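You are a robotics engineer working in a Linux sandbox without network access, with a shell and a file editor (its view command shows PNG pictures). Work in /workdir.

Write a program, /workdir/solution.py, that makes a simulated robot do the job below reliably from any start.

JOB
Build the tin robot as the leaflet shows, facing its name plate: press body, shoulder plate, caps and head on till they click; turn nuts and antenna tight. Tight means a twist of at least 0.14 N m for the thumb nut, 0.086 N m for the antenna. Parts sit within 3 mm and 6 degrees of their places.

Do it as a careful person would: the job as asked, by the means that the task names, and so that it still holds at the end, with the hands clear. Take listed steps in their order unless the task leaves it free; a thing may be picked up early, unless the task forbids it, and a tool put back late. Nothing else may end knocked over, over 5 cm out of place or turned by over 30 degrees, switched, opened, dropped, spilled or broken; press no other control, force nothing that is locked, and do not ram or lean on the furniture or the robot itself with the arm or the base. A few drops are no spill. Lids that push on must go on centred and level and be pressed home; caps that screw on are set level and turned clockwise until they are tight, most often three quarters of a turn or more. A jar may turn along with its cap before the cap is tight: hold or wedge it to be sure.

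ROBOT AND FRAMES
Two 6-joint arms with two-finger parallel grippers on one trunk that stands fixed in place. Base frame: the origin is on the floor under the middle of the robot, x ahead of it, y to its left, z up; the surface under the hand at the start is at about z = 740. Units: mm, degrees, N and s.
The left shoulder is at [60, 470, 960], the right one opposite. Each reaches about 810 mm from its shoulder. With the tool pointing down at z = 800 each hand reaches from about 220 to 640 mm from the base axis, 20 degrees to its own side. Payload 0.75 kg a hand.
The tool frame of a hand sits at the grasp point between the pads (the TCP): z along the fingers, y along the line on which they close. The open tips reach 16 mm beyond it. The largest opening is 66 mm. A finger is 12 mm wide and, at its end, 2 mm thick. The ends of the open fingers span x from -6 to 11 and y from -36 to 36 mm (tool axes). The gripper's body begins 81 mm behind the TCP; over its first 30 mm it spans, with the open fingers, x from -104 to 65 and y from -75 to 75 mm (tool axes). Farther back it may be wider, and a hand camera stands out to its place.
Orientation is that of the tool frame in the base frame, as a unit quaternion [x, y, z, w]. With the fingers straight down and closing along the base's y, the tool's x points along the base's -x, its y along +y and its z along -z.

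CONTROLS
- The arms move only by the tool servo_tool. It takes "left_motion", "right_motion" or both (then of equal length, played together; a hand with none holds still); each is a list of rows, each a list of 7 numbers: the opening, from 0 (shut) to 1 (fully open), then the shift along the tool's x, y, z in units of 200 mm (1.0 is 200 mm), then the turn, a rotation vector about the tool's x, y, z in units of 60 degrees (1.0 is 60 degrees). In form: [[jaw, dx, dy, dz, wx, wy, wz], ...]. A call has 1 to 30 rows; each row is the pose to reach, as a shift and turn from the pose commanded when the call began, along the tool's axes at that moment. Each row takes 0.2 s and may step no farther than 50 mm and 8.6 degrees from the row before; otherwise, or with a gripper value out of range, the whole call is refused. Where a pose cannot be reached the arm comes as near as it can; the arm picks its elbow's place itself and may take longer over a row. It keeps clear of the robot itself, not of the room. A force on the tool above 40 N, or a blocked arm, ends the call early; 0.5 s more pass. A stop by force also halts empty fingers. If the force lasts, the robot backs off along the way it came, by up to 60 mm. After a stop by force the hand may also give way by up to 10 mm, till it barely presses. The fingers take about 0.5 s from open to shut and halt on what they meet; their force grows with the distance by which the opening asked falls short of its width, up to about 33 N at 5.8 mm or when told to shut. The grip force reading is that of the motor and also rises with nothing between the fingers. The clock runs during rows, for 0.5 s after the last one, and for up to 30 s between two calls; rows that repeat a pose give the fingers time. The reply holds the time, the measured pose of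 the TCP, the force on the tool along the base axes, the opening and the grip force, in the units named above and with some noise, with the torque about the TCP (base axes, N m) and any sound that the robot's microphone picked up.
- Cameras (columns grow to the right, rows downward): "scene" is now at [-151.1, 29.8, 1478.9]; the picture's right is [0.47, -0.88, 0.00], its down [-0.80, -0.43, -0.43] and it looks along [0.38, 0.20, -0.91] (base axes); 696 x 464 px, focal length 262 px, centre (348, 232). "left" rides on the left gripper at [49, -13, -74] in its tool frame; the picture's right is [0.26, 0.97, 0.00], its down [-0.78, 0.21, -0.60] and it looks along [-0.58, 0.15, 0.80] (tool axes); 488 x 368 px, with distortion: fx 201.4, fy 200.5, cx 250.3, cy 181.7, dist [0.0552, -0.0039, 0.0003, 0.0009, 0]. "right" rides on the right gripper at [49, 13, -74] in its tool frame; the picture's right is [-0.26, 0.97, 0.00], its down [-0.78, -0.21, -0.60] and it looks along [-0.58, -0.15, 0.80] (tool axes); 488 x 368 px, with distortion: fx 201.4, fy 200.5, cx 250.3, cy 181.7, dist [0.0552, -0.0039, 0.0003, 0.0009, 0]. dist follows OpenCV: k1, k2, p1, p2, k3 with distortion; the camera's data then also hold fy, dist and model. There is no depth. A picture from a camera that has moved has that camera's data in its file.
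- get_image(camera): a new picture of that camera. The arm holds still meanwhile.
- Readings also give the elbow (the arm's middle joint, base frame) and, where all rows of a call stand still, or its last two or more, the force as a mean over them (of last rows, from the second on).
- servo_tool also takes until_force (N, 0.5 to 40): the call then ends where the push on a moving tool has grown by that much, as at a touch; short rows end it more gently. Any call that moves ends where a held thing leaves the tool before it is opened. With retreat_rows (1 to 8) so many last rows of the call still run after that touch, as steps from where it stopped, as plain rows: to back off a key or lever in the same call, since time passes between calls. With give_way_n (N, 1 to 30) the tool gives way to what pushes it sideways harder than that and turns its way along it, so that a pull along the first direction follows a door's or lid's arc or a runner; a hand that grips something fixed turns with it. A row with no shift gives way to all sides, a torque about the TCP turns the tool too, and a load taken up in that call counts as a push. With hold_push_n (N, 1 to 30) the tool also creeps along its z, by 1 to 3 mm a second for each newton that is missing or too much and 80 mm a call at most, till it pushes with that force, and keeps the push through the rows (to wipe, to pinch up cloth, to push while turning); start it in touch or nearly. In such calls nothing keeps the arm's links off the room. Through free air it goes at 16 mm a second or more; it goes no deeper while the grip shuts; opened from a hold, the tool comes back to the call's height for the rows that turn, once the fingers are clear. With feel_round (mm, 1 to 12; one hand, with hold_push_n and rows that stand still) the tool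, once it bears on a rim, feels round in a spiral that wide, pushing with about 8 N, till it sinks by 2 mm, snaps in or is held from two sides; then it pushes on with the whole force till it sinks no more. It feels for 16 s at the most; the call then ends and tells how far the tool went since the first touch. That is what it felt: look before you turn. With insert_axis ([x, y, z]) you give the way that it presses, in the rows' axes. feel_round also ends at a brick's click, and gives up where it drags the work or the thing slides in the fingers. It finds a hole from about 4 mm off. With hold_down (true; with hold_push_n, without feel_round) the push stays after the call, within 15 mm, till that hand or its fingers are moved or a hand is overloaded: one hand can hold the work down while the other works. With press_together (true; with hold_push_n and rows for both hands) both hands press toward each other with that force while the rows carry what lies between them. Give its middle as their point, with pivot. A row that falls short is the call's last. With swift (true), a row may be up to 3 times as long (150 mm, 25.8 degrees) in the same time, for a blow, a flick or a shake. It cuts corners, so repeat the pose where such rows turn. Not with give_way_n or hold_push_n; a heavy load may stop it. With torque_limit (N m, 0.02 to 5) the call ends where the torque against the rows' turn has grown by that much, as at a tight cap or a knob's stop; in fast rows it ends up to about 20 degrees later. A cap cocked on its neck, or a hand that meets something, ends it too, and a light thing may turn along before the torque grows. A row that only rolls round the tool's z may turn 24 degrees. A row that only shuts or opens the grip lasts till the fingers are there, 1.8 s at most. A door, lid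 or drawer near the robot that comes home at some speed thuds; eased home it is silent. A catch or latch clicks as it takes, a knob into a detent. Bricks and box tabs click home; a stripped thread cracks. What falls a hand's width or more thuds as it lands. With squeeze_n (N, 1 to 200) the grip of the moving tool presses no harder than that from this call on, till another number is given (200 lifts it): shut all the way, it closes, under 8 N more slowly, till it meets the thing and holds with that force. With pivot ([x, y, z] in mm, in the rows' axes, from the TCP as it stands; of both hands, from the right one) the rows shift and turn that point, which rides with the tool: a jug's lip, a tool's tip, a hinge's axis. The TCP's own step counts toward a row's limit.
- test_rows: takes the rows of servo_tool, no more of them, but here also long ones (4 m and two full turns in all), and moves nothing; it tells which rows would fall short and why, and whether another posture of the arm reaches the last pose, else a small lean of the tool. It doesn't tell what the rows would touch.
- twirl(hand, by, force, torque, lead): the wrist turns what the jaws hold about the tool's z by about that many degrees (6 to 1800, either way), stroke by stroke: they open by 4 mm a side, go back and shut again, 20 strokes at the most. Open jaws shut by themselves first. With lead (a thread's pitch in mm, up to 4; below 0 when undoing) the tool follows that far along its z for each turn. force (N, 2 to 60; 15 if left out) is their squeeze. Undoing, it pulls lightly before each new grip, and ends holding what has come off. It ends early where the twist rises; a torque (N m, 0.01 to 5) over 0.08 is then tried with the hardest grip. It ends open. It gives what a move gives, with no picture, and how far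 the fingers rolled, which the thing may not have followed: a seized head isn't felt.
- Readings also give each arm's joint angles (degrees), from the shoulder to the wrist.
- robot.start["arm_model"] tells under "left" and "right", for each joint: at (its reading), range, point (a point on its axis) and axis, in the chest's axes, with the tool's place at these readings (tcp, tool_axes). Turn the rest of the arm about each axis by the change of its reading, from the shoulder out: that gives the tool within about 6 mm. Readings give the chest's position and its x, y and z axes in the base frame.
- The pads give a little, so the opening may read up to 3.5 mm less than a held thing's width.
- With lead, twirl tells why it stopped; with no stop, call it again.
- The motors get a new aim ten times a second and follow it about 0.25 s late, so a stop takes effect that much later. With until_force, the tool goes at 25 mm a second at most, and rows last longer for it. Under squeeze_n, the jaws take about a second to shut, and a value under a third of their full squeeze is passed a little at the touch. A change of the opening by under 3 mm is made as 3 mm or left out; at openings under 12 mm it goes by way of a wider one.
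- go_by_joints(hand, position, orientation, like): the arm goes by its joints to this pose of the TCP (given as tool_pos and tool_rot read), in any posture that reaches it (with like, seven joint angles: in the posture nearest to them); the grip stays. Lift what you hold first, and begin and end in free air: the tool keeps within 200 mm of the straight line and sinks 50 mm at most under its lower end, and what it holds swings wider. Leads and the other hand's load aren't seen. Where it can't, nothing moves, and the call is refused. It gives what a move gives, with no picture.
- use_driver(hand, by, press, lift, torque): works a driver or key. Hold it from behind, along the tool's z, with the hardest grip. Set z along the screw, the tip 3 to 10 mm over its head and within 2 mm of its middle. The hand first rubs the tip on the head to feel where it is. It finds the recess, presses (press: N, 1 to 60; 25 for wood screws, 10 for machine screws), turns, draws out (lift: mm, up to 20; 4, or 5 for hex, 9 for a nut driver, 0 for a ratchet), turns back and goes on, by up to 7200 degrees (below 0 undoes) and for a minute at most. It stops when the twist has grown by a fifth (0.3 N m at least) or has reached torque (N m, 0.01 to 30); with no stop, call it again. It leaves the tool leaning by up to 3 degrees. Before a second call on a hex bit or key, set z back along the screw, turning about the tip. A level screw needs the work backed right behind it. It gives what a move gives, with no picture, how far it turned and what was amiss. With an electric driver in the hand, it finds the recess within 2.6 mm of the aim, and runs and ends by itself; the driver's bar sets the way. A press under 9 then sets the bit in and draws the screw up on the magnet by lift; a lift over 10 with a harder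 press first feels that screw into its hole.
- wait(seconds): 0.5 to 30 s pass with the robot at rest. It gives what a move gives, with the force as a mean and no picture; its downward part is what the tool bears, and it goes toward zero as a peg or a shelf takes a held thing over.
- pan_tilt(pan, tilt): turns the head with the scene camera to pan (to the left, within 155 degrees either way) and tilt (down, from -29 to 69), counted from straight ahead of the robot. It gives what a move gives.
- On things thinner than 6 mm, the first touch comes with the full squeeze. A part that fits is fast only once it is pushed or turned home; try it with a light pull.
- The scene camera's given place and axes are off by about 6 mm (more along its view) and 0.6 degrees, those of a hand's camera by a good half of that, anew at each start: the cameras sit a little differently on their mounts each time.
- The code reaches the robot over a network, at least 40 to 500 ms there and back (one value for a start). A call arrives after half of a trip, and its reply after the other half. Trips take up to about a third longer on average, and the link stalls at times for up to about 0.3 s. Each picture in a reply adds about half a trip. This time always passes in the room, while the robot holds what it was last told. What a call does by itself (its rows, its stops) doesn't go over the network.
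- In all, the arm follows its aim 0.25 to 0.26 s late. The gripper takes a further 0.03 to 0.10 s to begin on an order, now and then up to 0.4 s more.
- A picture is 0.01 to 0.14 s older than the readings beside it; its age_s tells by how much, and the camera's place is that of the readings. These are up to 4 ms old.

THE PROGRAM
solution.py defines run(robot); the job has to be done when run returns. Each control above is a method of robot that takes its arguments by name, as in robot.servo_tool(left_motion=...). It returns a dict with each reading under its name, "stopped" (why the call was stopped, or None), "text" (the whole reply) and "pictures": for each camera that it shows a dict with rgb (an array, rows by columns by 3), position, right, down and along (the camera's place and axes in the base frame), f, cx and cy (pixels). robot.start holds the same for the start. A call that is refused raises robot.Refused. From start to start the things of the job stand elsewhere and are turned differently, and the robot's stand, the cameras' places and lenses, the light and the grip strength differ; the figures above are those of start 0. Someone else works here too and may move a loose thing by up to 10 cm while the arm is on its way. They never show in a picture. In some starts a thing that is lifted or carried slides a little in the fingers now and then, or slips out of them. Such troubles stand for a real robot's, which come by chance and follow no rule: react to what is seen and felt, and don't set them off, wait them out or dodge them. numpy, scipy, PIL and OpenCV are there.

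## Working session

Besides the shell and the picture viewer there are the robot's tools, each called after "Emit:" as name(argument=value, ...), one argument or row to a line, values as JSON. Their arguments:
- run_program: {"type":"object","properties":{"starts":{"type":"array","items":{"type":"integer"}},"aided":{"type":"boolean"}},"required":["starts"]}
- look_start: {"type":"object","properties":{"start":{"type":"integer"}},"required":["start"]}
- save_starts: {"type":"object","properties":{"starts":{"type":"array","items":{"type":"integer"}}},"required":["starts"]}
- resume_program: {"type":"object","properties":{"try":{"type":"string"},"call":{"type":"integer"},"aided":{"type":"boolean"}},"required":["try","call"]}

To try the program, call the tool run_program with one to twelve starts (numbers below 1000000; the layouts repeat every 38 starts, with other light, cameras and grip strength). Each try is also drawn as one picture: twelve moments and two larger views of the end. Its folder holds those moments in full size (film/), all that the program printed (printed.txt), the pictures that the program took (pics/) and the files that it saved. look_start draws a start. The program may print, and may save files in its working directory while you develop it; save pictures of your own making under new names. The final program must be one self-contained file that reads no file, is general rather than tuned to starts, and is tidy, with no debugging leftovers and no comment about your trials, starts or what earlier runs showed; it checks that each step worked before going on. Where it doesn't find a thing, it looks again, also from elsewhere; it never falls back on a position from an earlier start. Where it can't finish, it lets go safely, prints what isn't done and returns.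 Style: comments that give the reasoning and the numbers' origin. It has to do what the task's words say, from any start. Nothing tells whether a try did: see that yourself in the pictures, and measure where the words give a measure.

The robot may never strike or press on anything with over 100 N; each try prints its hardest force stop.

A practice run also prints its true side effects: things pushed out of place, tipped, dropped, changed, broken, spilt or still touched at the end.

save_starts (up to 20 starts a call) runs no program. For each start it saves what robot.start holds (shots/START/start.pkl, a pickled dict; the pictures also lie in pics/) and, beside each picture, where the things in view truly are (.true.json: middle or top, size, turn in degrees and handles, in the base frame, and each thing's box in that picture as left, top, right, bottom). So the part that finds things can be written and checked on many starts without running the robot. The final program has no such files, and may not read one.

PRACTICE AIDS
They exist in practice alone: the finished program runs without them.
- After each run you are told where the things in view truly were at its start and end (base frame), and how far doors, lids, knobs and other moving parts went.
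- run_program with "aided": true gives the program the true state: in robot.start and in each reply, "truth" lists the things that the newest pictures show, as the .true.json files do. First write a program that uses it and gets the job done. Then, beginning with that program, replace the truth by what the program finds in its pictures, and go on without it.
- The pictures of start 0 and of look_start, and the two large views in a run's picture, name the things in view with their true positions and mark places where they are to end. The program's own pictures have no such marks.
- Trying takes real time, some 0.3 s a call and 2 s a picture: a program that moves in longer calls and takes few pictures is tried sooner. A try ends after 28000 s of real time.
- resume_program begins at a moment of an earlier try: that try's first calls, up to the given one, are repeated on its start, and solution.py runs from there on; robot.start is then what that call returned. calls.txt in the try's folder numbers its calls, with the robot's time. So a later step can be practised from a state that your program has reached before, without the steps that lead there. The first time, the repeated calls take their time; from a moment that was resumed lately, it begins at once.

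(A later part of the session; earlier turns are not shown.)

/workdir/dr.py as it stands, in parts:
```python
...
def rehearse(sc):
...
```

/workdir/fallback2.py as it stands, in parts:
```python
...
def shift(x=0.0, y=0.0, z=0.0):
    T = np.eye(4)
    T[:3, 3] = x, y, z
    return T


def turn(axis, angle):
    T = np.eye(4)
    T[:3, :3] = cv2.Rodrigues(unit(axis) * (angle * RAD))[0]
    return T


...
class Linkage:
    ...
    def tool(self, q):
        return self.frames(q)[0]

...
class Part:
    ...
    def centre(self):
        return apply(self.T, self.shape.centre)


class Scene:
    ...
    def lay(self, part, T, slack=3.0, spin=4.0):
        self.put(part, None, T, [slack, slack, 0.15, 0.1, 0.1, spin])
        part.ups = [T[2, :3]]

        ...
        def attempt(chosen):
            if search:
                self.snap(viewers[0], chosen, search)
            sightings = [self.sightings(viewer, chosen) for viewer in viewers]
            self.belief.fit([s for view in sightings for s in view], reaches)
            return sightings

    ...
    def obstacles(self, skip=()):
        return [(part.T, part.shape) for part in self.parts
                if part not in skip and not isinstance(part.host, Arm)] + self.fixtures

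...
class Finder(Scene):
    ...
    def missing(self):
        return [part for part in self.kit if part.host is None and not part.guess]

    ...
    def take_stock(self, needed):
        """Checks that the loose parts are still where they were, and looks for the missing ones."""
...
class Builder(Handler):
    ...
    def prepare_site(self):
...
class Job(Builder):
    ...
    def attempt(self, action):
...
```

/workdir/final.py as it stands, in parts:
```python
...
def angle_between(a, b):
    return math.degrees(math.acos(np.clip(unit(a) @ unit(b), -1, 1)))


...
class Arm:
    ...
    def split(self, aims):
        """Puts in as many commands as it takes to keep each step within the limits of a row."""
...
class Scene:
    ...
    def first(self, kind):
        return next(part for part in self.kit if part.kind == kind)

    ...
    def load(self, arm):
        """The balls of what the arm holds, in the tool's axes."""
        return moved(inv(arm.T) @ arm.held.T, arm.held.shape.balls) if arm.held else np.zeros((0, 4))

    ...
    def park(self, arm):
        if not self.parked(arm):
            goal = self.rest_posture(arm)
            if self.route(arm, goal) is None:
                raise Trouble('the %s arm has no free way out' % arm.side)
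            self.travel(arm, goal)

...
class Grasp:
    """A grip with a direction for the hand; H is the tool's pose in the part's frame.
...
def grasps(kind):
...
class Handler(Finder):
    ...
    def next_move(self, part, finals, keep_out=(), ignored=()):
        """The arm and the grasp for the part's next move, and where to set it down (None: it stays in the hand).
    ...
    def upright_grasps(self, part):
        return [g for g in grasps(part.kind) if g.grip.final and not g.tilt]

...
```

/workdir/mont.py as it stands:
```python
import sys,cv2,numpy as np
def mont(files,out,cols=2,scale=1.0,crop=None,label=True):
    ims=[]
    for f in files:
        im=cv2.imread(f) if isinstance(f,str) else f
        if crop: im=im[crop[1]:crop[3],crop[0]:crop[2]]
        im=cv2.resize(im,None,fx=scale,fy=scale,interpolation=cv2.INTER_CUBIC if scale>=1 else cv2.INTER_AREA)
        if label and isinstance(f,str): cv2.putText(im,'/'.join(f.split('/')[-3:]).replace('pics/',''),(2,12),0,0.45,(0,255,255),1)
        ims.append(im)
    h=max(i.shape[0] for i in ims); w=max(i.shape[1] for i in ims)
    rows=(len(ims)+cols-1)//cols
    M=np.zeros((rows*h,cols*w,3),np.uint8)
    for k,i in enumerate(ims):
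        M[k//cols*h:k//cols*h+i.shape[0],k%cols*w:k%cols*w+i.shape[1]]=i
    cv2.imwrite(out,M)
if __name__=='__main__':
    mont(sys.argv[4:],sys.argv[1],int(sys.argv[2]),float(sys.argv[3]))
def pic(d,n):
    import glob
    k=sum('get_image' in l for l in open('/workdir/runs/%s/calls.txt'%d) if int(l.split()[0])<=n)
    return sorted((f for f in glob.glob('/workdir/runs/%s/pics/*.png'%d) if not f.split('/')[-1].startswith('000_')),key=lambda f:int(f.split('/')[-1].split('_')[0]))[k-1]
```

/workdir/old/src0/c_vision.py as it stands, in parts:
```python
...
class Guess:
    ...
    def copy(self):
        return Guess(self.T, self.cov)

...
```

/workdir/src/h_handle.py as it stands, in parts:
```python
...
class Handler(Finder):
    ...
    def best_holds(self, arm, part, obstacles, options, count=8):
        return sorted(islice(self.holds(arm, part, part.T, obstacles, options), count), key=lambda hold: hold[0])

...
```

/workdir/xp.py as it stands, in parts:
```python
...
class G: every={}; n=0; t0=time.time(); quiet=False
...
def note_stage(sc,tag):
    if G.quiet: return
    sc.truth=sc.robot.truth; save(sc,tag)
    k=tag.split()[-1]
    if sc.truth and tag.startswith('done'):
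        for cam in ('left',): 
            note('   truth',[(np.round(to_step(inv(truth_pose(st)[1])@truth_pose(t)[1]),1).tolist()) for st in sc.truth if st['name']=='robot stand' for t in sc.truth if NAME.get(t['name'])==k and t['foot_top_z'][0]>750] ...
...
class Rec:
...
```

```bash
cd /workdir && cat dev.py | head -30; cat > solution.py <<'EOF'
import sys; sys.path.insert(0,'/workdir')
from xp import *
def run(robot):
    sc=Job(Rec(robot))
    sc.attempt(lambda: sc.take_stock(sc.kit)); note_stage(sc,'stock')
EOF
```

```text
import glob as _g, pickle, sys, os, time, json
for _f in sorted(_g.glob('/workdir/src/*.py')): exec(compile(open(_f).read(),_f,'exec'))
from mont import mont
np.set_printoptions(linewidth=200,suppress=True,precision=2)
def overlay(sightings,scale=3,crop=True,pad=12,size=None,flip=True):
    pic=sightings[0].picture
    im=cv2.resize(np.clip(pic.rgb[:,:,::-1],0,255).astype(np.uint8),None,fx=scale,fy=scale,interpolation=cv2.INTER_CUBIC)
    act=lay_out(sightings,2.0); pts=[]
    for s in act:
        s.find_edges(3); s.pull(.9)
        for uv,sh in zip(s.uv,s.shares):
            p=(uv+.5)*scale-.5; pts.append(p)
            cv2.circle(im,(int(p[0]*16),int(p[1]*16)),12,(0,255,0) if sh>.4 else (255,0,255),-1,cv2.LINE_AA,4)
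    if crop and pts:
        pts=np.array(pts); lo=pts.min(0); hi=pts.max(0); c=(lo+hi)/2; h=int(max(hi-lo)/2+pad*scale)
        im=cv2.getRectSubPix(im,(2*h,2*h),(round(c[0])-.5,round(c[1])-.5))
    if size: im=cv2.resize(im,(size,int(size*im.shape[0]/im.shape[1])),interpolation=cv2.INTER_AREA if im.shape[1]>size else cv2.INTER_CUBIC)
    return cv2.rotate(im,cv2.ROTATE_180) if flip else im
NAME={'robot stand':'stand','robot foot':'foot','robot leg':'leg','hip plate':'hip','spring motor':'motor','chest panel':'panel','winding key':'key','robot arm':'arm','neck ring':'ring','crown disc':'crown','thumb nut':'nut','robot body':'body','shoulder plate':'shoulder','robot head':'head','shoulder cap':'cap','antenna':'antenna'}
def truth_pose(t):
    n=NAME[t['name']]; T=shift(*t['centre'])@turn(Z,t['yaw'])@turn(X,t['tilt'])@shift(*-SHAPES[n].centre)
    if n not in('panel','key') and t['foot_top_z'][0]<742:
        T[2,3]+=740-(apply(T,SHAPES[n].vertices)[:,2].min() if t['tilt']>45 else T[2,3])
    return n,T
```

Emit:
run_program(
  starts=[208],
  aided=true,
)

```text
start 208: the program ran to its end; ended at 92 s after 55 calls; force stops 0; side effects: none; picture: runs/076_start208/film.png
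truly, at the start (base frame, mm): robot stand middle [561.0, 66.0, 790.0], turned -83.0 degrees; robot foot middle [339.0, 163.0, 748.0], turned 14.0 degrees; robot leg middle [453.0, 372.0, 763.0], turned 165.0 degrees; robot foot middle [393.0, 393.0, 748.0], turned -156.0 degrees; robot leg middle [453.0, 230.0, 763.0], turned 172.0 degrees; hip plate middle [539.0, 425.0, 745.0], turned -144.0 degrees; spring motor middle [436.0, 69.0, 757.0], turned 96.0 degrees; chest panel middle [603.0, 296.0, 761.0], turned -91.0 degrees; winding key middle [603.0, 222.0, 763.0], turned -91.0 degrees; robot arm middle [507.0, -244.0, 748.0], turned 67.0 degrees; robot arm middle [392.0, -400.0, 748.0], turned 170.0 degrees; neck ring middle [603.0, -193.0, 745.0], turned 179.0 degrees; crown disc middle [598.0, -353.0, 745.0], turned -173.0 degrees; thumb nut middle [404.0, 249.0, 747.0], turned -171.0 degrees; thumb nut middle [526.0, 286.0, 747.0], turned -38.0 degrees; robot body middle [461.0, -104.0, 768.0], turned -33.0 degrees
truly, at the end (base frame, mm): robot stand middle [561.0, 66.0, 790.0], turned -83.0 degrees; robot foot middle [339.0, 163.0, 748.0], turned 14.0 degrees; robot leg middle [453.0, 372.0, 763.0], turned 165.0 degrees; robot foot middle [393.0, 393.0, 748.0], turned -156.0 degrees; robot leg middle [453.0, 230.0, 763.0], turned 172.0 degrees; hip plate middle [539.0, 425.0, 745.0], turned -144.0 degrees; spring motor middle [436.0, 69.0, 757.0], turned 96.0 degrees; chest panel middle [603.0, 296.0, 761.0], turned -91.0 degrees; winding key middle [603.0, 222.0, 763.0], turned -91.0 degrees; robot arm middle [507.0, -244.0, 748.0], turned 67.0 degrees; robot arm middle [392.0, -400.0, 748.0], turned 170.0 degrees; neck ring middle [603.0, -193.0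, 745.0], turned 179.0 degrees; crown disc middle [598.0, -353.0, 745.0], turned -173.0 degrees; thumb nut middle [404.0, 249.0, 747.0], turned -171.0 degrees; thumb nut middle [526.0, 286.0, 747.0], turned -38.0 degrees; robot body middle [461.0, -104.0, 768.0], turned -33.0 degrees
```

```bash
cd /workdir && cp final.py solution.py; grep -n "antenna\|leaflet\|CHECKPOINT stock" runs/076_start208/out.txt | cut -c1-200 | tail; cat > t1.py <<'EOF'
from dr import *
import glob
f=sorted(glob.glob('runs/076_start208/ck_*.pkl'),key=lambda p:int(p.split('_')[-1][:-4]))[-1]
sc=load(f[5:]); G.quiet=True
p=sc.first('antenna'); print(p.centre,p.T.round(2)); print(sc.fixtures[1][0].round(2))
for a in sc.arms: print(a.linkage.shoulder,np.linalg.norm((p.centre-a.linkage.shoulder)[:2]))
sc.__class__=Dry; sc.log=[]
for a in sc.arms: sc.park(a); a.opening=66
print(sc.next_move(p,sc.upright_grasps(p)))
up=p.T[2,:3]; every=grasps('antenna')
slewed = [Grasp(g.grip, g.spin, g.tilt, 0, slew, up) for g in every for slew in (0, -15, 15, -30, 30, -45, 45) if abs(g.across @ up) < 0.1 and g.H[:3, 2] @ up < -0.5]
print(len(slewed))
arm=sc.right
for g in slewed:
    T=p.T@g.H; span=np.linalg.norm(T[:3,3]-T[:3,2]*arm.linkage.hand-arm.linkage.shoulder)
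    if span<640: print(g.spin,g.tilt,g.slew,'span %.0f lean %.0f'%(span,angle_between(-T[:3,2],Z)),why(sc,arm,p,g))
print(rehearse(sc))
EOF
python t1.py
```

```text
23:10     blob 1076 [453. 210.] leg z+ 2 g1442 q0.62 l307 | antenna y+ 71 g644 q0.83 l-307
132:34     blob 59 [ 644. -137.] antenna y+ 162 g243 q0.88 l1 | antenna y+ -17 g200 q0.80 l-1 | antenna y+ -176 g211 q0.85 l-28
160:38     blob 210 [ 714. -223.] antenna y+ 7 g180 q0.72 l110 | antenna y+ -172 g44 q0.18 l-110
161:38     fit r antenna 0.77/30 jump 0.2
162:38   found antenna [ 717.59 -223.63  747.28] [ 0.    0.99 -0.14] 5.52
206:55     fit r stand 0.65/15 head 0.82/130 antenna 0.70/50 ring 0.77/86 jump 1.3
208:55 leaflet [648.83  63.59]
209:55 CHECKPOINT stock real 86
[ 717.12 -222.95  747.3 ] [[   0.99    0.01    0.1   714.76]
 [   0.1    -0.14   -0.98 -200.48]
 [   0.      0.99   -0.14  750.47]
 [   0.      0.      0.      1.  ]]
[[  1.     0.     0.   648.83]
 [ -0.     1.     0.    63.59]
 [  0.     0.     1.   740.  ]
 [  0.     0.     0.     1.  ]]
[ 60. 470. 960.] 954.9795900308477
[  60. -470.  960.] 702.0257308955225
(<dev.Arm object at 0x7f9323b0da90>, <dev.Grasp object at 0x7f9321971b50>, array([[  1.  ,  -0.  ,  -0.  , 365.  ],
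       [ -0.  ,  -0.14,  -0.99, 112.59],
       [  0.  ,   0.99,  -0.14, 750.46],
       [  0.  ,   0.  ,   0.  ,   1.  ]]))
196
0 -70 -30 span 639 lean 28 ik
0 -70 -45 span 621 lean 28 ik
0 -60 -30 span 621 lean 38 ik
0 -60 -45 span 597 lean 38 ik
0 -50 -30 span 607 lean 48 ik
0 -50 -45 span 578 lean 48 low 6.8 self 10.7 crown -6.5 fix 25.8 tab -3.1
0 -40 -30 span 599 lean 58 ik
0 -40 -45 span 565 lean 58 low 7.2 self 8.7 crown -28.1 fix 26.4 tab -28.7
0 -55 -30 span 613 lean 43 ik
0 -55 -45 span 587 lean 43 ik
0 -45 -30 span 602 lean 53 ik
0 -45 -45 span 570 lean 53 low 7.0 self 9.7 crown -17.2 fix 26.1 tab -15.9
180 40 -30 span 599 lean 58 ik
180 40 -45 span 565 lean 58 low 2.5 self 6.5 fix 29.4 tab -2.4
180 50 -30 span 607 lean 48 ik
180 50 -45 span 578 lean 48 low 2.6 self 7.8 fix 29.5 tab 14.6
180 60 -30 span 621 lean 38 ik
180 60 -45 span 597 lean 38 ik
180 70 -30 span 639 lean 28 ik
180 70 -45 span 621 lean 28 ik
180 45 -30 span 602 lean 53 ik
180 45 -45 span 570 lean 53 low 2.6 self 7.3 fix 29.4 tab 6.9
180 55 -30 span 613 lean 43 ik
180 55 -45 span 587 lean 43 ik
('fool legl nutl motl DRAG DRAG | bodr shor armr armr capr capr rinr hear hear cror antrs-45 antr', [], 13)
```

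```bash
cd /workdir && cat > t2.py <<'EOF'
from dr import *
import glob
f=sorted(glob.glob('runs/076_start208/ck_*.pkl'),key=lambda p:int(p.split('_')[-1][:-4]))[-1]
sc=load(f[5:]); G.quiet=True
p=sc.first('antenna'); T0=p.T.copy(); c=p.centre.copy()
sc.__class__=Dry; sc.log=[]
for a in sc.arms: sc.park(a); a.opening=66
sc.prepare_site(); print(sc.log)
for dx,dyaw in product((-8,0,8,16),(-10,-5,0,5)):
    sc.lay(p,shift(dx)@shift(*c)@turn(Z,dyaw)@shift(*-c)@T0)
    m=sc.next_move(p,sc.upright_grasps(p))
    n=[(g.spin,g.tilt,g.slew) for _,g in sc.best_holds(sc.right,p,sc.obstacles([p]),[Grasp(g.grip, g.spin, g.tilt, 0, slew, p.T[2,:3]) for g in grasps('antenna') for slew in (0, -15, 15, -30, 30, -45, 45) if abs(g.across @ p.T[2,:3]) < 0.1 and g.H[:3, 2] @ p.T[2,:3] < -0.5])]
    print(dx,dyaw,m and (m[1].spin,m[1].tilt,m[1].slew,m[2][:2,3].round()),n,flush=True)
EOF
python t2.py; sed -n 1,140p src/d_kin.py; sed -n 221,300p src/h_handle.py
```

```text
['fool', 'legl', 'nutl', 'motl', 'DRAG', 'DRAG']
-8 -10 (180, 50, -30, array([ 298., -244.])) [(180, 50, -30), (180, 60, -45), (180, 55, -45), (180, 50, -45), (180, 45, -30), (0, -60, -45), (0, -55, -45), (180, 45, -45)]
-8 -5 (180, 60, -45, array([ 343., -236.])) [(180, 60, -45), (180, 55, -45), (180, 50, -45), (0, -60, -45), (180, 45, -45), (0, -55, -45)]
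-8 0 (180, 55, -45, array([ 343., -236.])) [(180, 55, -45), (180, 50, -45), (180, 45, -45)]
-8 5 (180, 55, -45, array([ 343., -236.])) [(180, 55, -45), (180, 50, -45), (180, 45, -45)]
0 -10 (180, 60, -45, array([ 343., -236.])) [(180, 60, -45), (180, 55, -45), (180, 50, -45), (0, -60, -45), (180, 45, -45), (0, -55, -45)]
0 -5 (180, 55, -45, array([ 343., -236.])) [(180, 55, -45), (180, 50, -45), (180, 45, -45), (0, -55, -45)]
0 0 (180, 50, -45, array([ 345., -229.])) [(180, 50, -45), (180, 45, -45)]
0 5 None []
8 -10 (180, 55, -45, array([ 343., -236.])) [(180, 55, -45), (180, 50, -45), (180, 45, -45), (0, -55, -45)]
8 -5 (180, 50, -45, array([ 345., -229.])) [(180, 50, -45), (180, 45, -45)]
8 0 None []
8 5 None []
16 -10 (180, 50, -45, array([ 345., -229.])) [(180, 50, -45), (180, 45, -45)]
16 -5 None []
16 0 None []
16 5 None []


# ---------------------------------------------------------------------------
# The arm's geometry, and how its true pose differs from its readings.
# ---------------------------------------------------------------------------

class Linkage:
    """Forward and inverse kinematics of one arm, with the lengths taken from robot.start['arm_model']."""

    def __init__(self, start, side):
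        model = start['arm_model'][side]
        joints = [0, 1, 3, 4, 5, 6]     # The third entry is a joint that this arm doesn't have.
        points, at = np.array(model['point'])[joints], np.array(model['at'])[joints]
        self.limits = np.array(model['range'], float)[joints]
        self.sign = np.sign(model['axis'][0][2])
        self.shoulder = points[1] + [0, 0, round(start['chest position'][2], -1)]
        self.upper, self.fore, self.hand = np.linalg.norm(
            [points[2] - points[1], points[4] - points[2], model['tcp'] - points[4]], axis=1)
        upper = points[2] - points[1]
        self.kink = math.degrees(math.atan2(upper[:2] @ turn(Z, self.sign * at[0])[:2, 0], upper[2])) - at[1]

    def frames(self, q):
        """The tool's pose, and the axes of the six joints with a point on each."""
        waist = turn(Z, self.sign * q[0])
        elbow = self.shoulder + (waist @ turn(Y, q[1] + self.kink))[:3, 2] * self.upper
        forearm = waist @ turn(Y, q[1] + q[2] - 90) @ turn(X, self.sign * q[3])
        wrist = elbow + forearm[:3, 0] * self.fore
        axes = forearm @ turn(Y, q[4] + 90) @ turn(Z, self.sign * q[5])
        return (pose(wrist + axes[:3, 2] * self.hand, axes),
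                np.array([self.sign * Z, waist[:3, 1], waist[:3, 1], self.sign * forearm[:3, 0], forearm[:3, 1],
                          self.sign * axes[:3, 2]]),
                np.array([self.shoulder, self.shoulder, elbow, wrist, wrist, wrist]))

    def tool(self, q):
        return self.frames(q)[0]

    def slopes(self, q):
        """The tool's pose, and its step along its own axes for one degree of each joint."""
        T, axes, points = self.frames(q)
        R = T[:3, :3]
        return T, np.r_[R.T @ np.cross(axes, T[:3, 3] - points).T * RAD, R.T @ axes.T]

    def sag_and_drag(self, q):
        """How far each joint settles from its command under the arm's weight, and how far friction makes it trail.

        Both are in degrees, and grow with the levers of the elbow, the wrist and the tool about the joint."""
        T, axes, points = self.frames(q)
        masses = np.array([points[2], points[3], T[:3, 3]])
        levers = np.cross(masses[None] - points[:, None], axes[:, None])[..., 2] / 300
        load, elbow_load = levers[1] @ [0.3, 0.5, 0.5], levers[2] @ [0, 0.5, 0.5]
        return (np.array([0, 0.69 * load + 0.05, 0.5 * elbow_load + 0.1, 1.1 * levers[3, 2], 0.5 * levers[4, 2] + 0.08, 0]),
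                np.array([0.34, 0.3 + 0.33 * abs(load), 0.5, 0.17, 0.1, 0.26]))

    def solve(self, T):
        """The joint angles that reach the pose with the elbow up: one set for each way that the wrist can bend."""
        wrist = T[:3, 3] - T[:3, 2] * self.hand - self.shoulder
        span = np.linalg.norm(wrist)
        if not 60 < span < self.upper + self.fore - 1:
            return []
        lift = math.acos((self.upper ** 2 + span ** 2 - self.fore ** 2) / (2 * self.upper * span)) / RAD
        bend = math.acos((self.upper ** 2 + self.fore ** 2 - span ** 2) / (2 * self.upper * self.fore)) / RAD
        waist = heading(wrist)
        shoulder, elbow = angle_between(wrist, Z) - lift - self.kink, 180 - bend + self.kink
        M = (turn(Z, waist) @ turn(Y, shoulder + elbow - 90))[:3, :3].T @ T[:3, :3]
        pitch = angle_between(M[:, 2], X)
        first, last = heading([-M[2, 2], M[1, 2]]), heading([M[0, 0] * -1, M[0, 1]])
        found = []
        for flip in (0, 180):
            found.append(wrap(np.array([self.sign * waist, shoulder, elbow, self.sign * (first + flip),
                                        -pitch if flip else pitch, self.sign * (last + flip)])))
        return sorted(found, key=lambda q: abs(q[3]))


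class TrueTool:
    """The true pose of a tool, as a guess of 24 numbers: what the six joints' readings lack, how the arm's
    foot and the hand are off, and a small rest that holds only near the present posture."""

    SPREAD = [1, 1, 1, 3, 3, 3] + [8, 8, 8, 0.5, 0.5, 0.5] + [1, 1, 1, 0.4, 0.4, 0.4] + [0.6, 0.6, 0.6, 0.2, 0.2, 0.2]

    def __init__(self, linkage):
        self.linkage = linkage
        self.value = np.zeros(24)
        self.q = self.known = None

    def move(self, step):
        self.value = self.value + step

    def away_from(self, value):
        return self.value - value

    def at(self, q):
        """The true pose of the tool at these readings, and how it steps with the 24 numbers."""
        T, by_joint = self.linkage.slopes(q + self.value[:6])
        foot = shift(*self.linkage.shoulder)
        T = foot @ from_step(self.value[6:12]) @ inv(foot) @ T @ from_step(self.value[12:18] + self.value[18:])
        return T, np.c_[by_joint, adjoint(inv(T) @ foot), np.eye(6), np.eye(6)]

    def link(self):
        if self.known is None or self.known[0] is not self.value or self.known[1] is not self.q:
            self.known = self.value, self.q, self.at(self.q)
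        return self.known[2]

    def readings(self, T, margin=0.0):
        """The joint readings at which the true tool has this pose."""
        foot = shift(*self.linkage.shoulder)
        T = foot @ inv(from_step(self.value[6:12])) @ inv(foot) @ T @ inv(from_step(self.value[12:18] + self.value[18:]))
        found = [q - self.value[:6] for q in self.linkage.solve(T)]
        # The shoulder's limit is what ends the reach on the table, so less is kept in hand there.
        margin = margin * np.array([1, 0.25, 1, 1, 1, 1])
        low, high = self.linkage.limits.T
        return [q for q in found if (q > low + margin).all() and (q < high - margin).all()]
    def sight(self, arm, part, search):
        """Measures a part from where the hand is. One that was slid or rocked upright may have turned by some 20 degrees."""
        self.belief.loosen(part.guess, [1, 1, 0, 0, 0, 1.5] if part.host is None else np.full(6, 0.3))
        together = [part] + [other for other in self.parts if other.root is part.root and other is not part]
        arm.shoot()
        start = self.belief.save()
        for angle in (0, -12, 12, -24, 24) if part.host is None else (0,):
            if angle:
                self.belief.restore(start)
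                self.belief.loosen(part.guess, [10, 10, 0, 0, 0, 6])
                part.guess.move([0, 0, 0, 0, 0, angle])
            # Close up, half of the stand's edges are lost in what its rods mirror.
            if self.fit([arm], together, (8, 4, 2), 24 if angle else search)[part] > (0.65 if angle else FOUND + 0.1 * (not part.built)):
                break
        else:
            if part.built and part.host:
                raise Trouble('the %s is not seen in its place' % part.kind)
            self.seek(arm, part)
        part.doubted = False

    def close_on(self, arm, part, grasp):
        """Grips the part. Returns False, with the hand still empty, if the part isn't where it was."""
        planned, grip = part.T, grasp.grip
        self.park(arm.other)
        self.travel(arm, arm.posture(self.tool_for(planned, grasp) @ shift(0, 0, -self.BACK), None, 0.5), Arm.FULL)
        for search in (24, 0, 0):
            before = part.T
            self.sight(arm, part, search)
            T = self.tool_for(part.T, grasp)
            if np.linalg.norm(part.centre - apply(planned, part.shape.centre)) > 25:
                part.misses = 0         # Someone has moved it, which is not the grasp's fault.
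                return False
            if not self.room(arm, part, part.T, grasp, self.obstacles([part, part.host])):
                return False
            change = to_step(inv(before) @ part.T)
            if np.linalg.norm(change[:3]) < 3 and np.linalg.norm(change[3:]) < 6:
                break
            arm.glide(T @ shift(0, 0, -35))
        part.ups = RESTS[part.kind]
        # On a part that lies flat, the fingertips brush the table.
        T = raised(T, -2 * grip.flat)
        arm.land(T @ shift(0, 0, -30), T, 5, grasp.gape, not grip.flat)
        miss = to_step(inv(T) @ arm.T)
        note('  grasp miss', miss, arm.force, arm.bias)
        if miss[2] < -4 - grip.flat:
            arm.glide(T @ shift(0, 0, -self.BACK))
            raise Trouble('the fingers met something on the way to the %s' % part.kind)
        arm.grip(0)
        for height in (2, 4):
            # Fingers that stay too wide have caught a wider step of the part, just below the grip.
            if arm.opening > grip.width + 1.5 and not grasp.slew and not grip.flat:
                note('  too wide', arm.opening)
                arm.grip(grasp.gape)
                arm.land(raised(T, height + 8), raised(T, height), 3)
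                arm.grip(0)
        # The pads give, so the opening reads up to 3.5 mm under the width.
        if not max(grip.width - 5, 0.3) < arm.opening < (grasp.gape - 3 if grasp.slew else grip.width + 1.5):
            width = arm.opening
            arm.grip(grasp.gape)
            arm.glide(arm.T @ shift(0, 0, -self.BACK))
            raise Trouble('the fingers shut to %.1f mm on the %s' % (width, part.kind))
        return True

    def pick(self, arm, part, grasp):
        part.misses += 1
        if not self.close_on(arm, part, grasp):
            return False
        # The shutting fingers centre the part and square it up.
        held, grip = inv(arm.T) @ part.T, grasp.grip
        middle, across = apply(held, grip.centre), held[:3, :3] @ grasp.across
        squared = turn(np.cross(across, Y), angle_between(across, Y) * (0.6 if grasp.slew and grip.width > 5 else 1))
        held = shift(middle[0], 0, middle[2]) @ squared @ shift(*-middle) @ held
        self.put(part, arm, held, [1.2, 0.3, 0.8, 1.5, 2, 1], grip.pad)
        arm.grasp, arm.stops, arm.failures = grasp, 0, 0
        arm.glide(raised(arm.T, 30), step=10)
        self.gauge([arm], part)
        part.misses = 0
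        return True

    def empty(self, arm):
```

```bash
cd /workdir && ls -la lay | head; ls lay/*.pkl | wc -l; cat rp.py | head -70; find runs -name 'ck_*.pkl' | wc -l; du -sh runs; df -h /workdir | tail -1; ls -d runs/*start6022 runs/*start4198; grep -h "move antenna\|antenna" runs/*start6022/out.txt | grep -v "fit\|blob" | head
```

```text
total 152
drwxr-xr-x  2 agent agent 4096 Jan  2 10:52 .
drwxr-xr-x 24 agent agent 4096 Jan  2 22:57 ..
-rw-r--r--  1 agent agent 2239 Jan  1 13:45 1.json
-rw-r--r--  1 agent agent 2247 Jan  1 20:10 10.json
-rw-r--r--  1 agent agent 2527 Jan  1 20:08 11.json
-rw-r--r--  1 agent agent 2240 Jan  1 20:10 12.json
-rw-r--r--  1 agent agent 2239 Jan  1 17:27 13.json
-rw-r--r--  1 agent agent 2242 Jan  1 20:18 14.json
-rw-r--r--  1 agent agent 2238 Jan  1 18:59 15.json
0
from dry import *
import glob
from PIL import Image
def survey(s): return glob.glob('/workdir/runs/06[123]_start%d'%(4180+s))[0]
def frames(run):
    return sorted((f for f in glob.glob(run+'/pics/*.png') if 'scene' not in f and '/000_' not in f),key=lambda f:int(f.split('/')[-1].split('_')[0]))
def at(sc,f):
    d=json.load(open(f[:-4]+'.json')); d['rgb']=np.array(Image.open(f).convert('RGB'))
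    arm=sc.left if 'left' in f.split('/')[-1] else sc.right
    arm.picture=Picture(d,arm.picture.table_tint); T=arm.picture.read@inv(arm.told_mount)
    q=[q for q in arm.linkage.solve(T) if q[4]>0][0]; arm.refine(q,T); arm.opening=66.; arm.other.tool.q=sc.rest_posture(arm.other)
    return arm
def top(sc,label='',hands=(),k=.62):
    im=np.full((int(900*k),int(1400*k),3),235,np.uint8); px=lambda P:np.int32(np.c_[(800-P[:,1])*k,(900-P[:,0])*k])
    g=np.stack(np.meshgrid(np.arange(0,900,10),np.arange(-600,800,10)),-1).reshape(-1,2)
    for p in px(g[sc.beyond_table(g)<0]): cv2.circle(im,tuple(map(int,p)),4,(200,225,200),-1)
    col={RED:(0,0,220),BLUE:(220,80,0),YELLOW:(0,190,220),BRASS:(0,150,180),ORANGE:(0,120,255),BLACK:(40,40,40),STEEL:(150,150,150),CREAM:(190,230,240),WOOD:(90,140,190),FINGER:(0,0,0)}
    for T,sh in sc.fixtures[1:]+[(p.T,p.shape) for p in sc.parts]:
        for so in sh.solids: cv2.fillConvexPoly(im,cv2.convexHull(px(apply(T,so.vertices))),col[so.colour])
    for p in sc.parts:
        if p.kind in('body','head','stand'): cv2.arrowedLine(im,*map(tuple,px(apply(p.T,[p.shape.centre,p.shape.centre+(60*Z if p.kind!='stand' else -70*Y)])).tolist()),(255,0,255),1)
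    for a in sc.arms: cv2.circle(im,tuple(px(a.linkage.shoulder[None])[0].tolist()),10,(0,0,0),2)
    for b in hands:
        for p,r in zip(px(b),b[:,3]): cv2.circle(im,tuple(map(int,p)),int(r*k),(0,0,0),1)
    cv2.putText(im,str(label),(5,20),0,.7,(0,0,0),2); return im
1241
14G	runs
/dev/vda        252G   16G   66G  20% /
runs/061_start4198ls: cannot access 'lay/*.pkl': No such file or directory
ls: cannot access 'runs/*start6022': No such file or directory
grep: runs/*start6022/out.txt: No such file or directory
```

```bash
cd /workdir && for d in runs/*; do n=$(ls $d/ck_*.pkl 2>/dev/null | wc -l); [ $n -gt 0 ] && echo -n "$(basename $d):$n "; done; echo; grep -l "move antenna right" runs/*/out.txt 2>/dev/null | wc -l; grep -h "move [a-z]* [a-z]* .* -\?45 \[" runs/*/out.txt | awk '{print $3,$4}' | sort | uniq -c; for d in runs/*_start*; do n=${d##*start}; [ $((n%38)) = 18 ] && echo $d $(ls $d | head -3); done; ls -la runs/076_start208/ck_55.pkl
```

```text
054_start1:11 054_start2:19 054_start3:13 054_start5:17 056_start13:12 056_start21:10 056_start40:18 056_start45:18 059_start1003:15 059_start1004:10 059_start13:12 059_start21:12 060_start1003:97 060_start1005:22 060_start14:23 060_start2010:24 064_start44:31 064_start55:30 064_start68:27 064_start74:12 065_start44:19 065_start68:18 065_start74:24 065_start83:15 066_start106:13 066_start52:20 066_start58:12 066_start73:17 067_start38:26 067_start39:12 067_start43:25 067_start51:29 067_start53:24 067_start59:16 067_start62:14 067_start72:11 068_start3018:11 068_start3514:12 068_start57:20 068_start60:18 068_start61:20 068_start64:12 068_start65:24 068_start66:20 070_start118:11 070_start124:19 070_start125:8 070_start126:15 070_start139:8 070_start143:18 070_start145:16 070_start146:11 070_start147:20 070_start151:19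 070_start3010:14 070_start5025:9 072_start6004:10 072_start6013:10 072_start6021:12 072_start6030:14 072_start6035:12 072_start6046:12 073_start152:10 073_start160:11 073_start161:15 073_start162:11 073_start164:14 073_start171:11 073_start177:11 073_start181:11 073_start183:9 073_start189:13 076_start208:22 
42
      1 antenna right
      2 arm right
      7 body left
runs/061_start4198 calls.txt film.png log.txt
runs/068_start3514 calls.txt ck_10.pkl ck_12.pkl
runs/075_start208 calls.txt film film.png
runs/076_start208 calls.txt ck_10.pkl ck_12.pkl
-rw-r--r-- 1 agent agent 8957437 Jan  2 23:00 runs/076_start208/ck_55.pkl
```

```bash
cd /workdir && sed -n 1,40p dry.py | cut -c1-220; ls shots | wc -l; ls shots/4; grep -h "antenna" runs/068_start3514/out.txt | grep -v "fit\|blob" | head -12 | cut -c1-200; grep -n "def posture" -A22 src/e_arm.py
```

```text
from xp import *
G.quiet=True
class Stub:
    class Refused(Exception): pass
    def __init__(s,start): s.start=start
def layout(s):
    things=[]
    for c in ('scene','left','right'): things+=json.load(open('/workdir/shots/%d/pics/000_%s.true.json'%(s,c)))['things']
    if os.path.exists('/workdir/lay/%d.json'%s): things+=json.load(open('/workdir/lay/%d.json'%s))
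    out=[]
    for t in things:
        if t['name'] in NAME:
            n,T=truth_pose(t)
            if not any(n==m and np.linalg.norm(T[:3,3]-U[:3,3])<8 for m,U in out): out.append((n,T))
    return out
def world(s):
    sc=Job(Stub(pickle.load(open('/workdir/shots/%d/start.pkl'%s,'rb'))))
    L=layout(s); d=dict(L)
    if 'key' in d and 'panel' in d:
        v=d['key'][:3,3]-d['panel'][:3,3]; R=shift(*d['panel'][:2,3],740)@turn(Z,heading(v))@shift(39.5); L.append(('rack',R))
    for n,T in L:
        if n not in RACKED:
            sc.lay(next(p for p in sc.kit if p.kind==n and not p.guess),T)
    p=Picture(sc.robot.start['pictures']['scene']); v=View(p,p.read)
    try: sc.map_table(v)
    except Exception as e: print('map',e)
    front=-sc.table[np.argmin(sc.table[:,0]),2]/sc.table[:,0].min()
    sc.table=hull([(front,-620),(front,790),(front+700,790),(front+700,-620)])
    return sc
def build_to(sc,k):
    st=sc.built('stand'); site=sc.choose_site()[0]
    if np.linalg.norm(site-st.T[:2,3])>=25: sc.lay(st,shift(*(site-st.T[:2,3]))@st.T)
    for step in sc.steps[:k]:
        step.part=next(p for p in sc.kit if p.kind==step.kind and not p.built); sc.seat(step,[.1]*6); step.done=True
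if __name__=='__main__':
  for s in map(int,sys.argv[1:]):
    sc=world(s); o=[]
    if not sc.first('rack').guess or not sc.first('stand').guess: print(s,'no rack/stand'); continue
    build_to(sc,9)
    for k in (9,10):
43
pics
start.pkl
29 lead [ 591.17 -350.46  752.  ] 4 6 ['cap', 'crown', 'antenna']
31 lead [ 708.21 -247.05  752.  ] 2 7 ['antenna']
33   found antenna [ 715.62 -223.64  747.28] [-0.    0.99 -0.14] 7.80
921 move antenna right [0.  0.  8.5] 180 50 -45 [ 717.41 -226.67  747.27] [350.48  62.31 750.46]
935   found antenna [376.23  46.43 747.28] [-0.    0.99 -0.14] 20.91
935 move antenna right [0.  0.  8.5] 180 50 0 [376.23  46.43 747.28] [367.55  41.97 741.21]
946 move antenna left [0.  0.  8.5] 180 0 0 [367.14  43.4  762.82] False
953 CHECKPOINT held antenna real 2295
995 CHECKPOINT done antenna real 2495
131:    def posture(self, T, near=None, spare=4.0):
132-        """The readings for a true pose, or None. The wrist stays bent one way, clear of its dead point,
133-        and the elbow keeps 16 degrees of bend; `spare` degrees are left to the joints' limits."""
134-        found = [q for q in self.tool.readings(T, spare) if q[4] > 4 + 2 * spare and abs(q[3]) < 110
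135-                 and q[2] - self.linkage.kink > 8 + 2 * spare]
136-        if not found or near is not None and np.abs(found[0] - near).max() > 60:
137-            return None
138-        if T[0, 3] < 330 and T[2, 3] < 920:
139-            # The robot keeps the hand off its deck by the readings, and as if the fingers were wide open.
140-            balls = moved(self.linkage.tool(found[0]), hand_balls(self.FULL))
141-            if DECK.gaps(balls[:, :3], balls[:, 3]).min() < 3 + 1.5 * spare:
142-                return None
143-        return found[0]
144-
145-    def line(self, poses, step, near):
146-        """Readings along straight lines through true poses, `step` mm apart."""
147-        path = [near]
148-        for A, B in zip([poses[0]] + poses, poses):
149-            span = to_step(inv(A) @ B)
150-            n = math.ceil(max(np.linalg.norm(span[:3]) / step, np.linalg.norm(span[3:]) / min(6, 1 + step / 3), 1))
151-            for k in range(1, n + 1):
152-                path.append(self.posture(blend(A, B, k / n), path[-1], 0.5))
153-                if path[-1] is None:
```

```bash
cd /workdir && mkdir -p lay2 && cat > stocksol.py <<'EOF'
import sys; sys.path.insert(0,'/workdir')
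from xp import *
def run(robot):
    n=int(os.getcwd().split('start')[-1]); G.quiet=True
    sc=Job(robot)
    sc.attempt(lambda: sc.take_stock(sc.kit))
    d=dict(parts=[(p.kind,p.T.tolist()) for p in sc.parts if p.host is None],table=sc.table.tolist(),leaflet=sc.fixtures[1][0].tolist(),
           tools=[a.tool.value.tolist() for a in sc.arms],missing=[p.kind for p in sc.missing()])
    json.dump(d,open('/workdir/lay2/%d.json'%(n%38),'w'))
    if d['missing']: print(d['missing'])
    robot.pan_tilt(pan=150,tilt=-25)
EOF
cp stocksol.py solution.py; python -c "print(4218%38)"
```

```text
0
```

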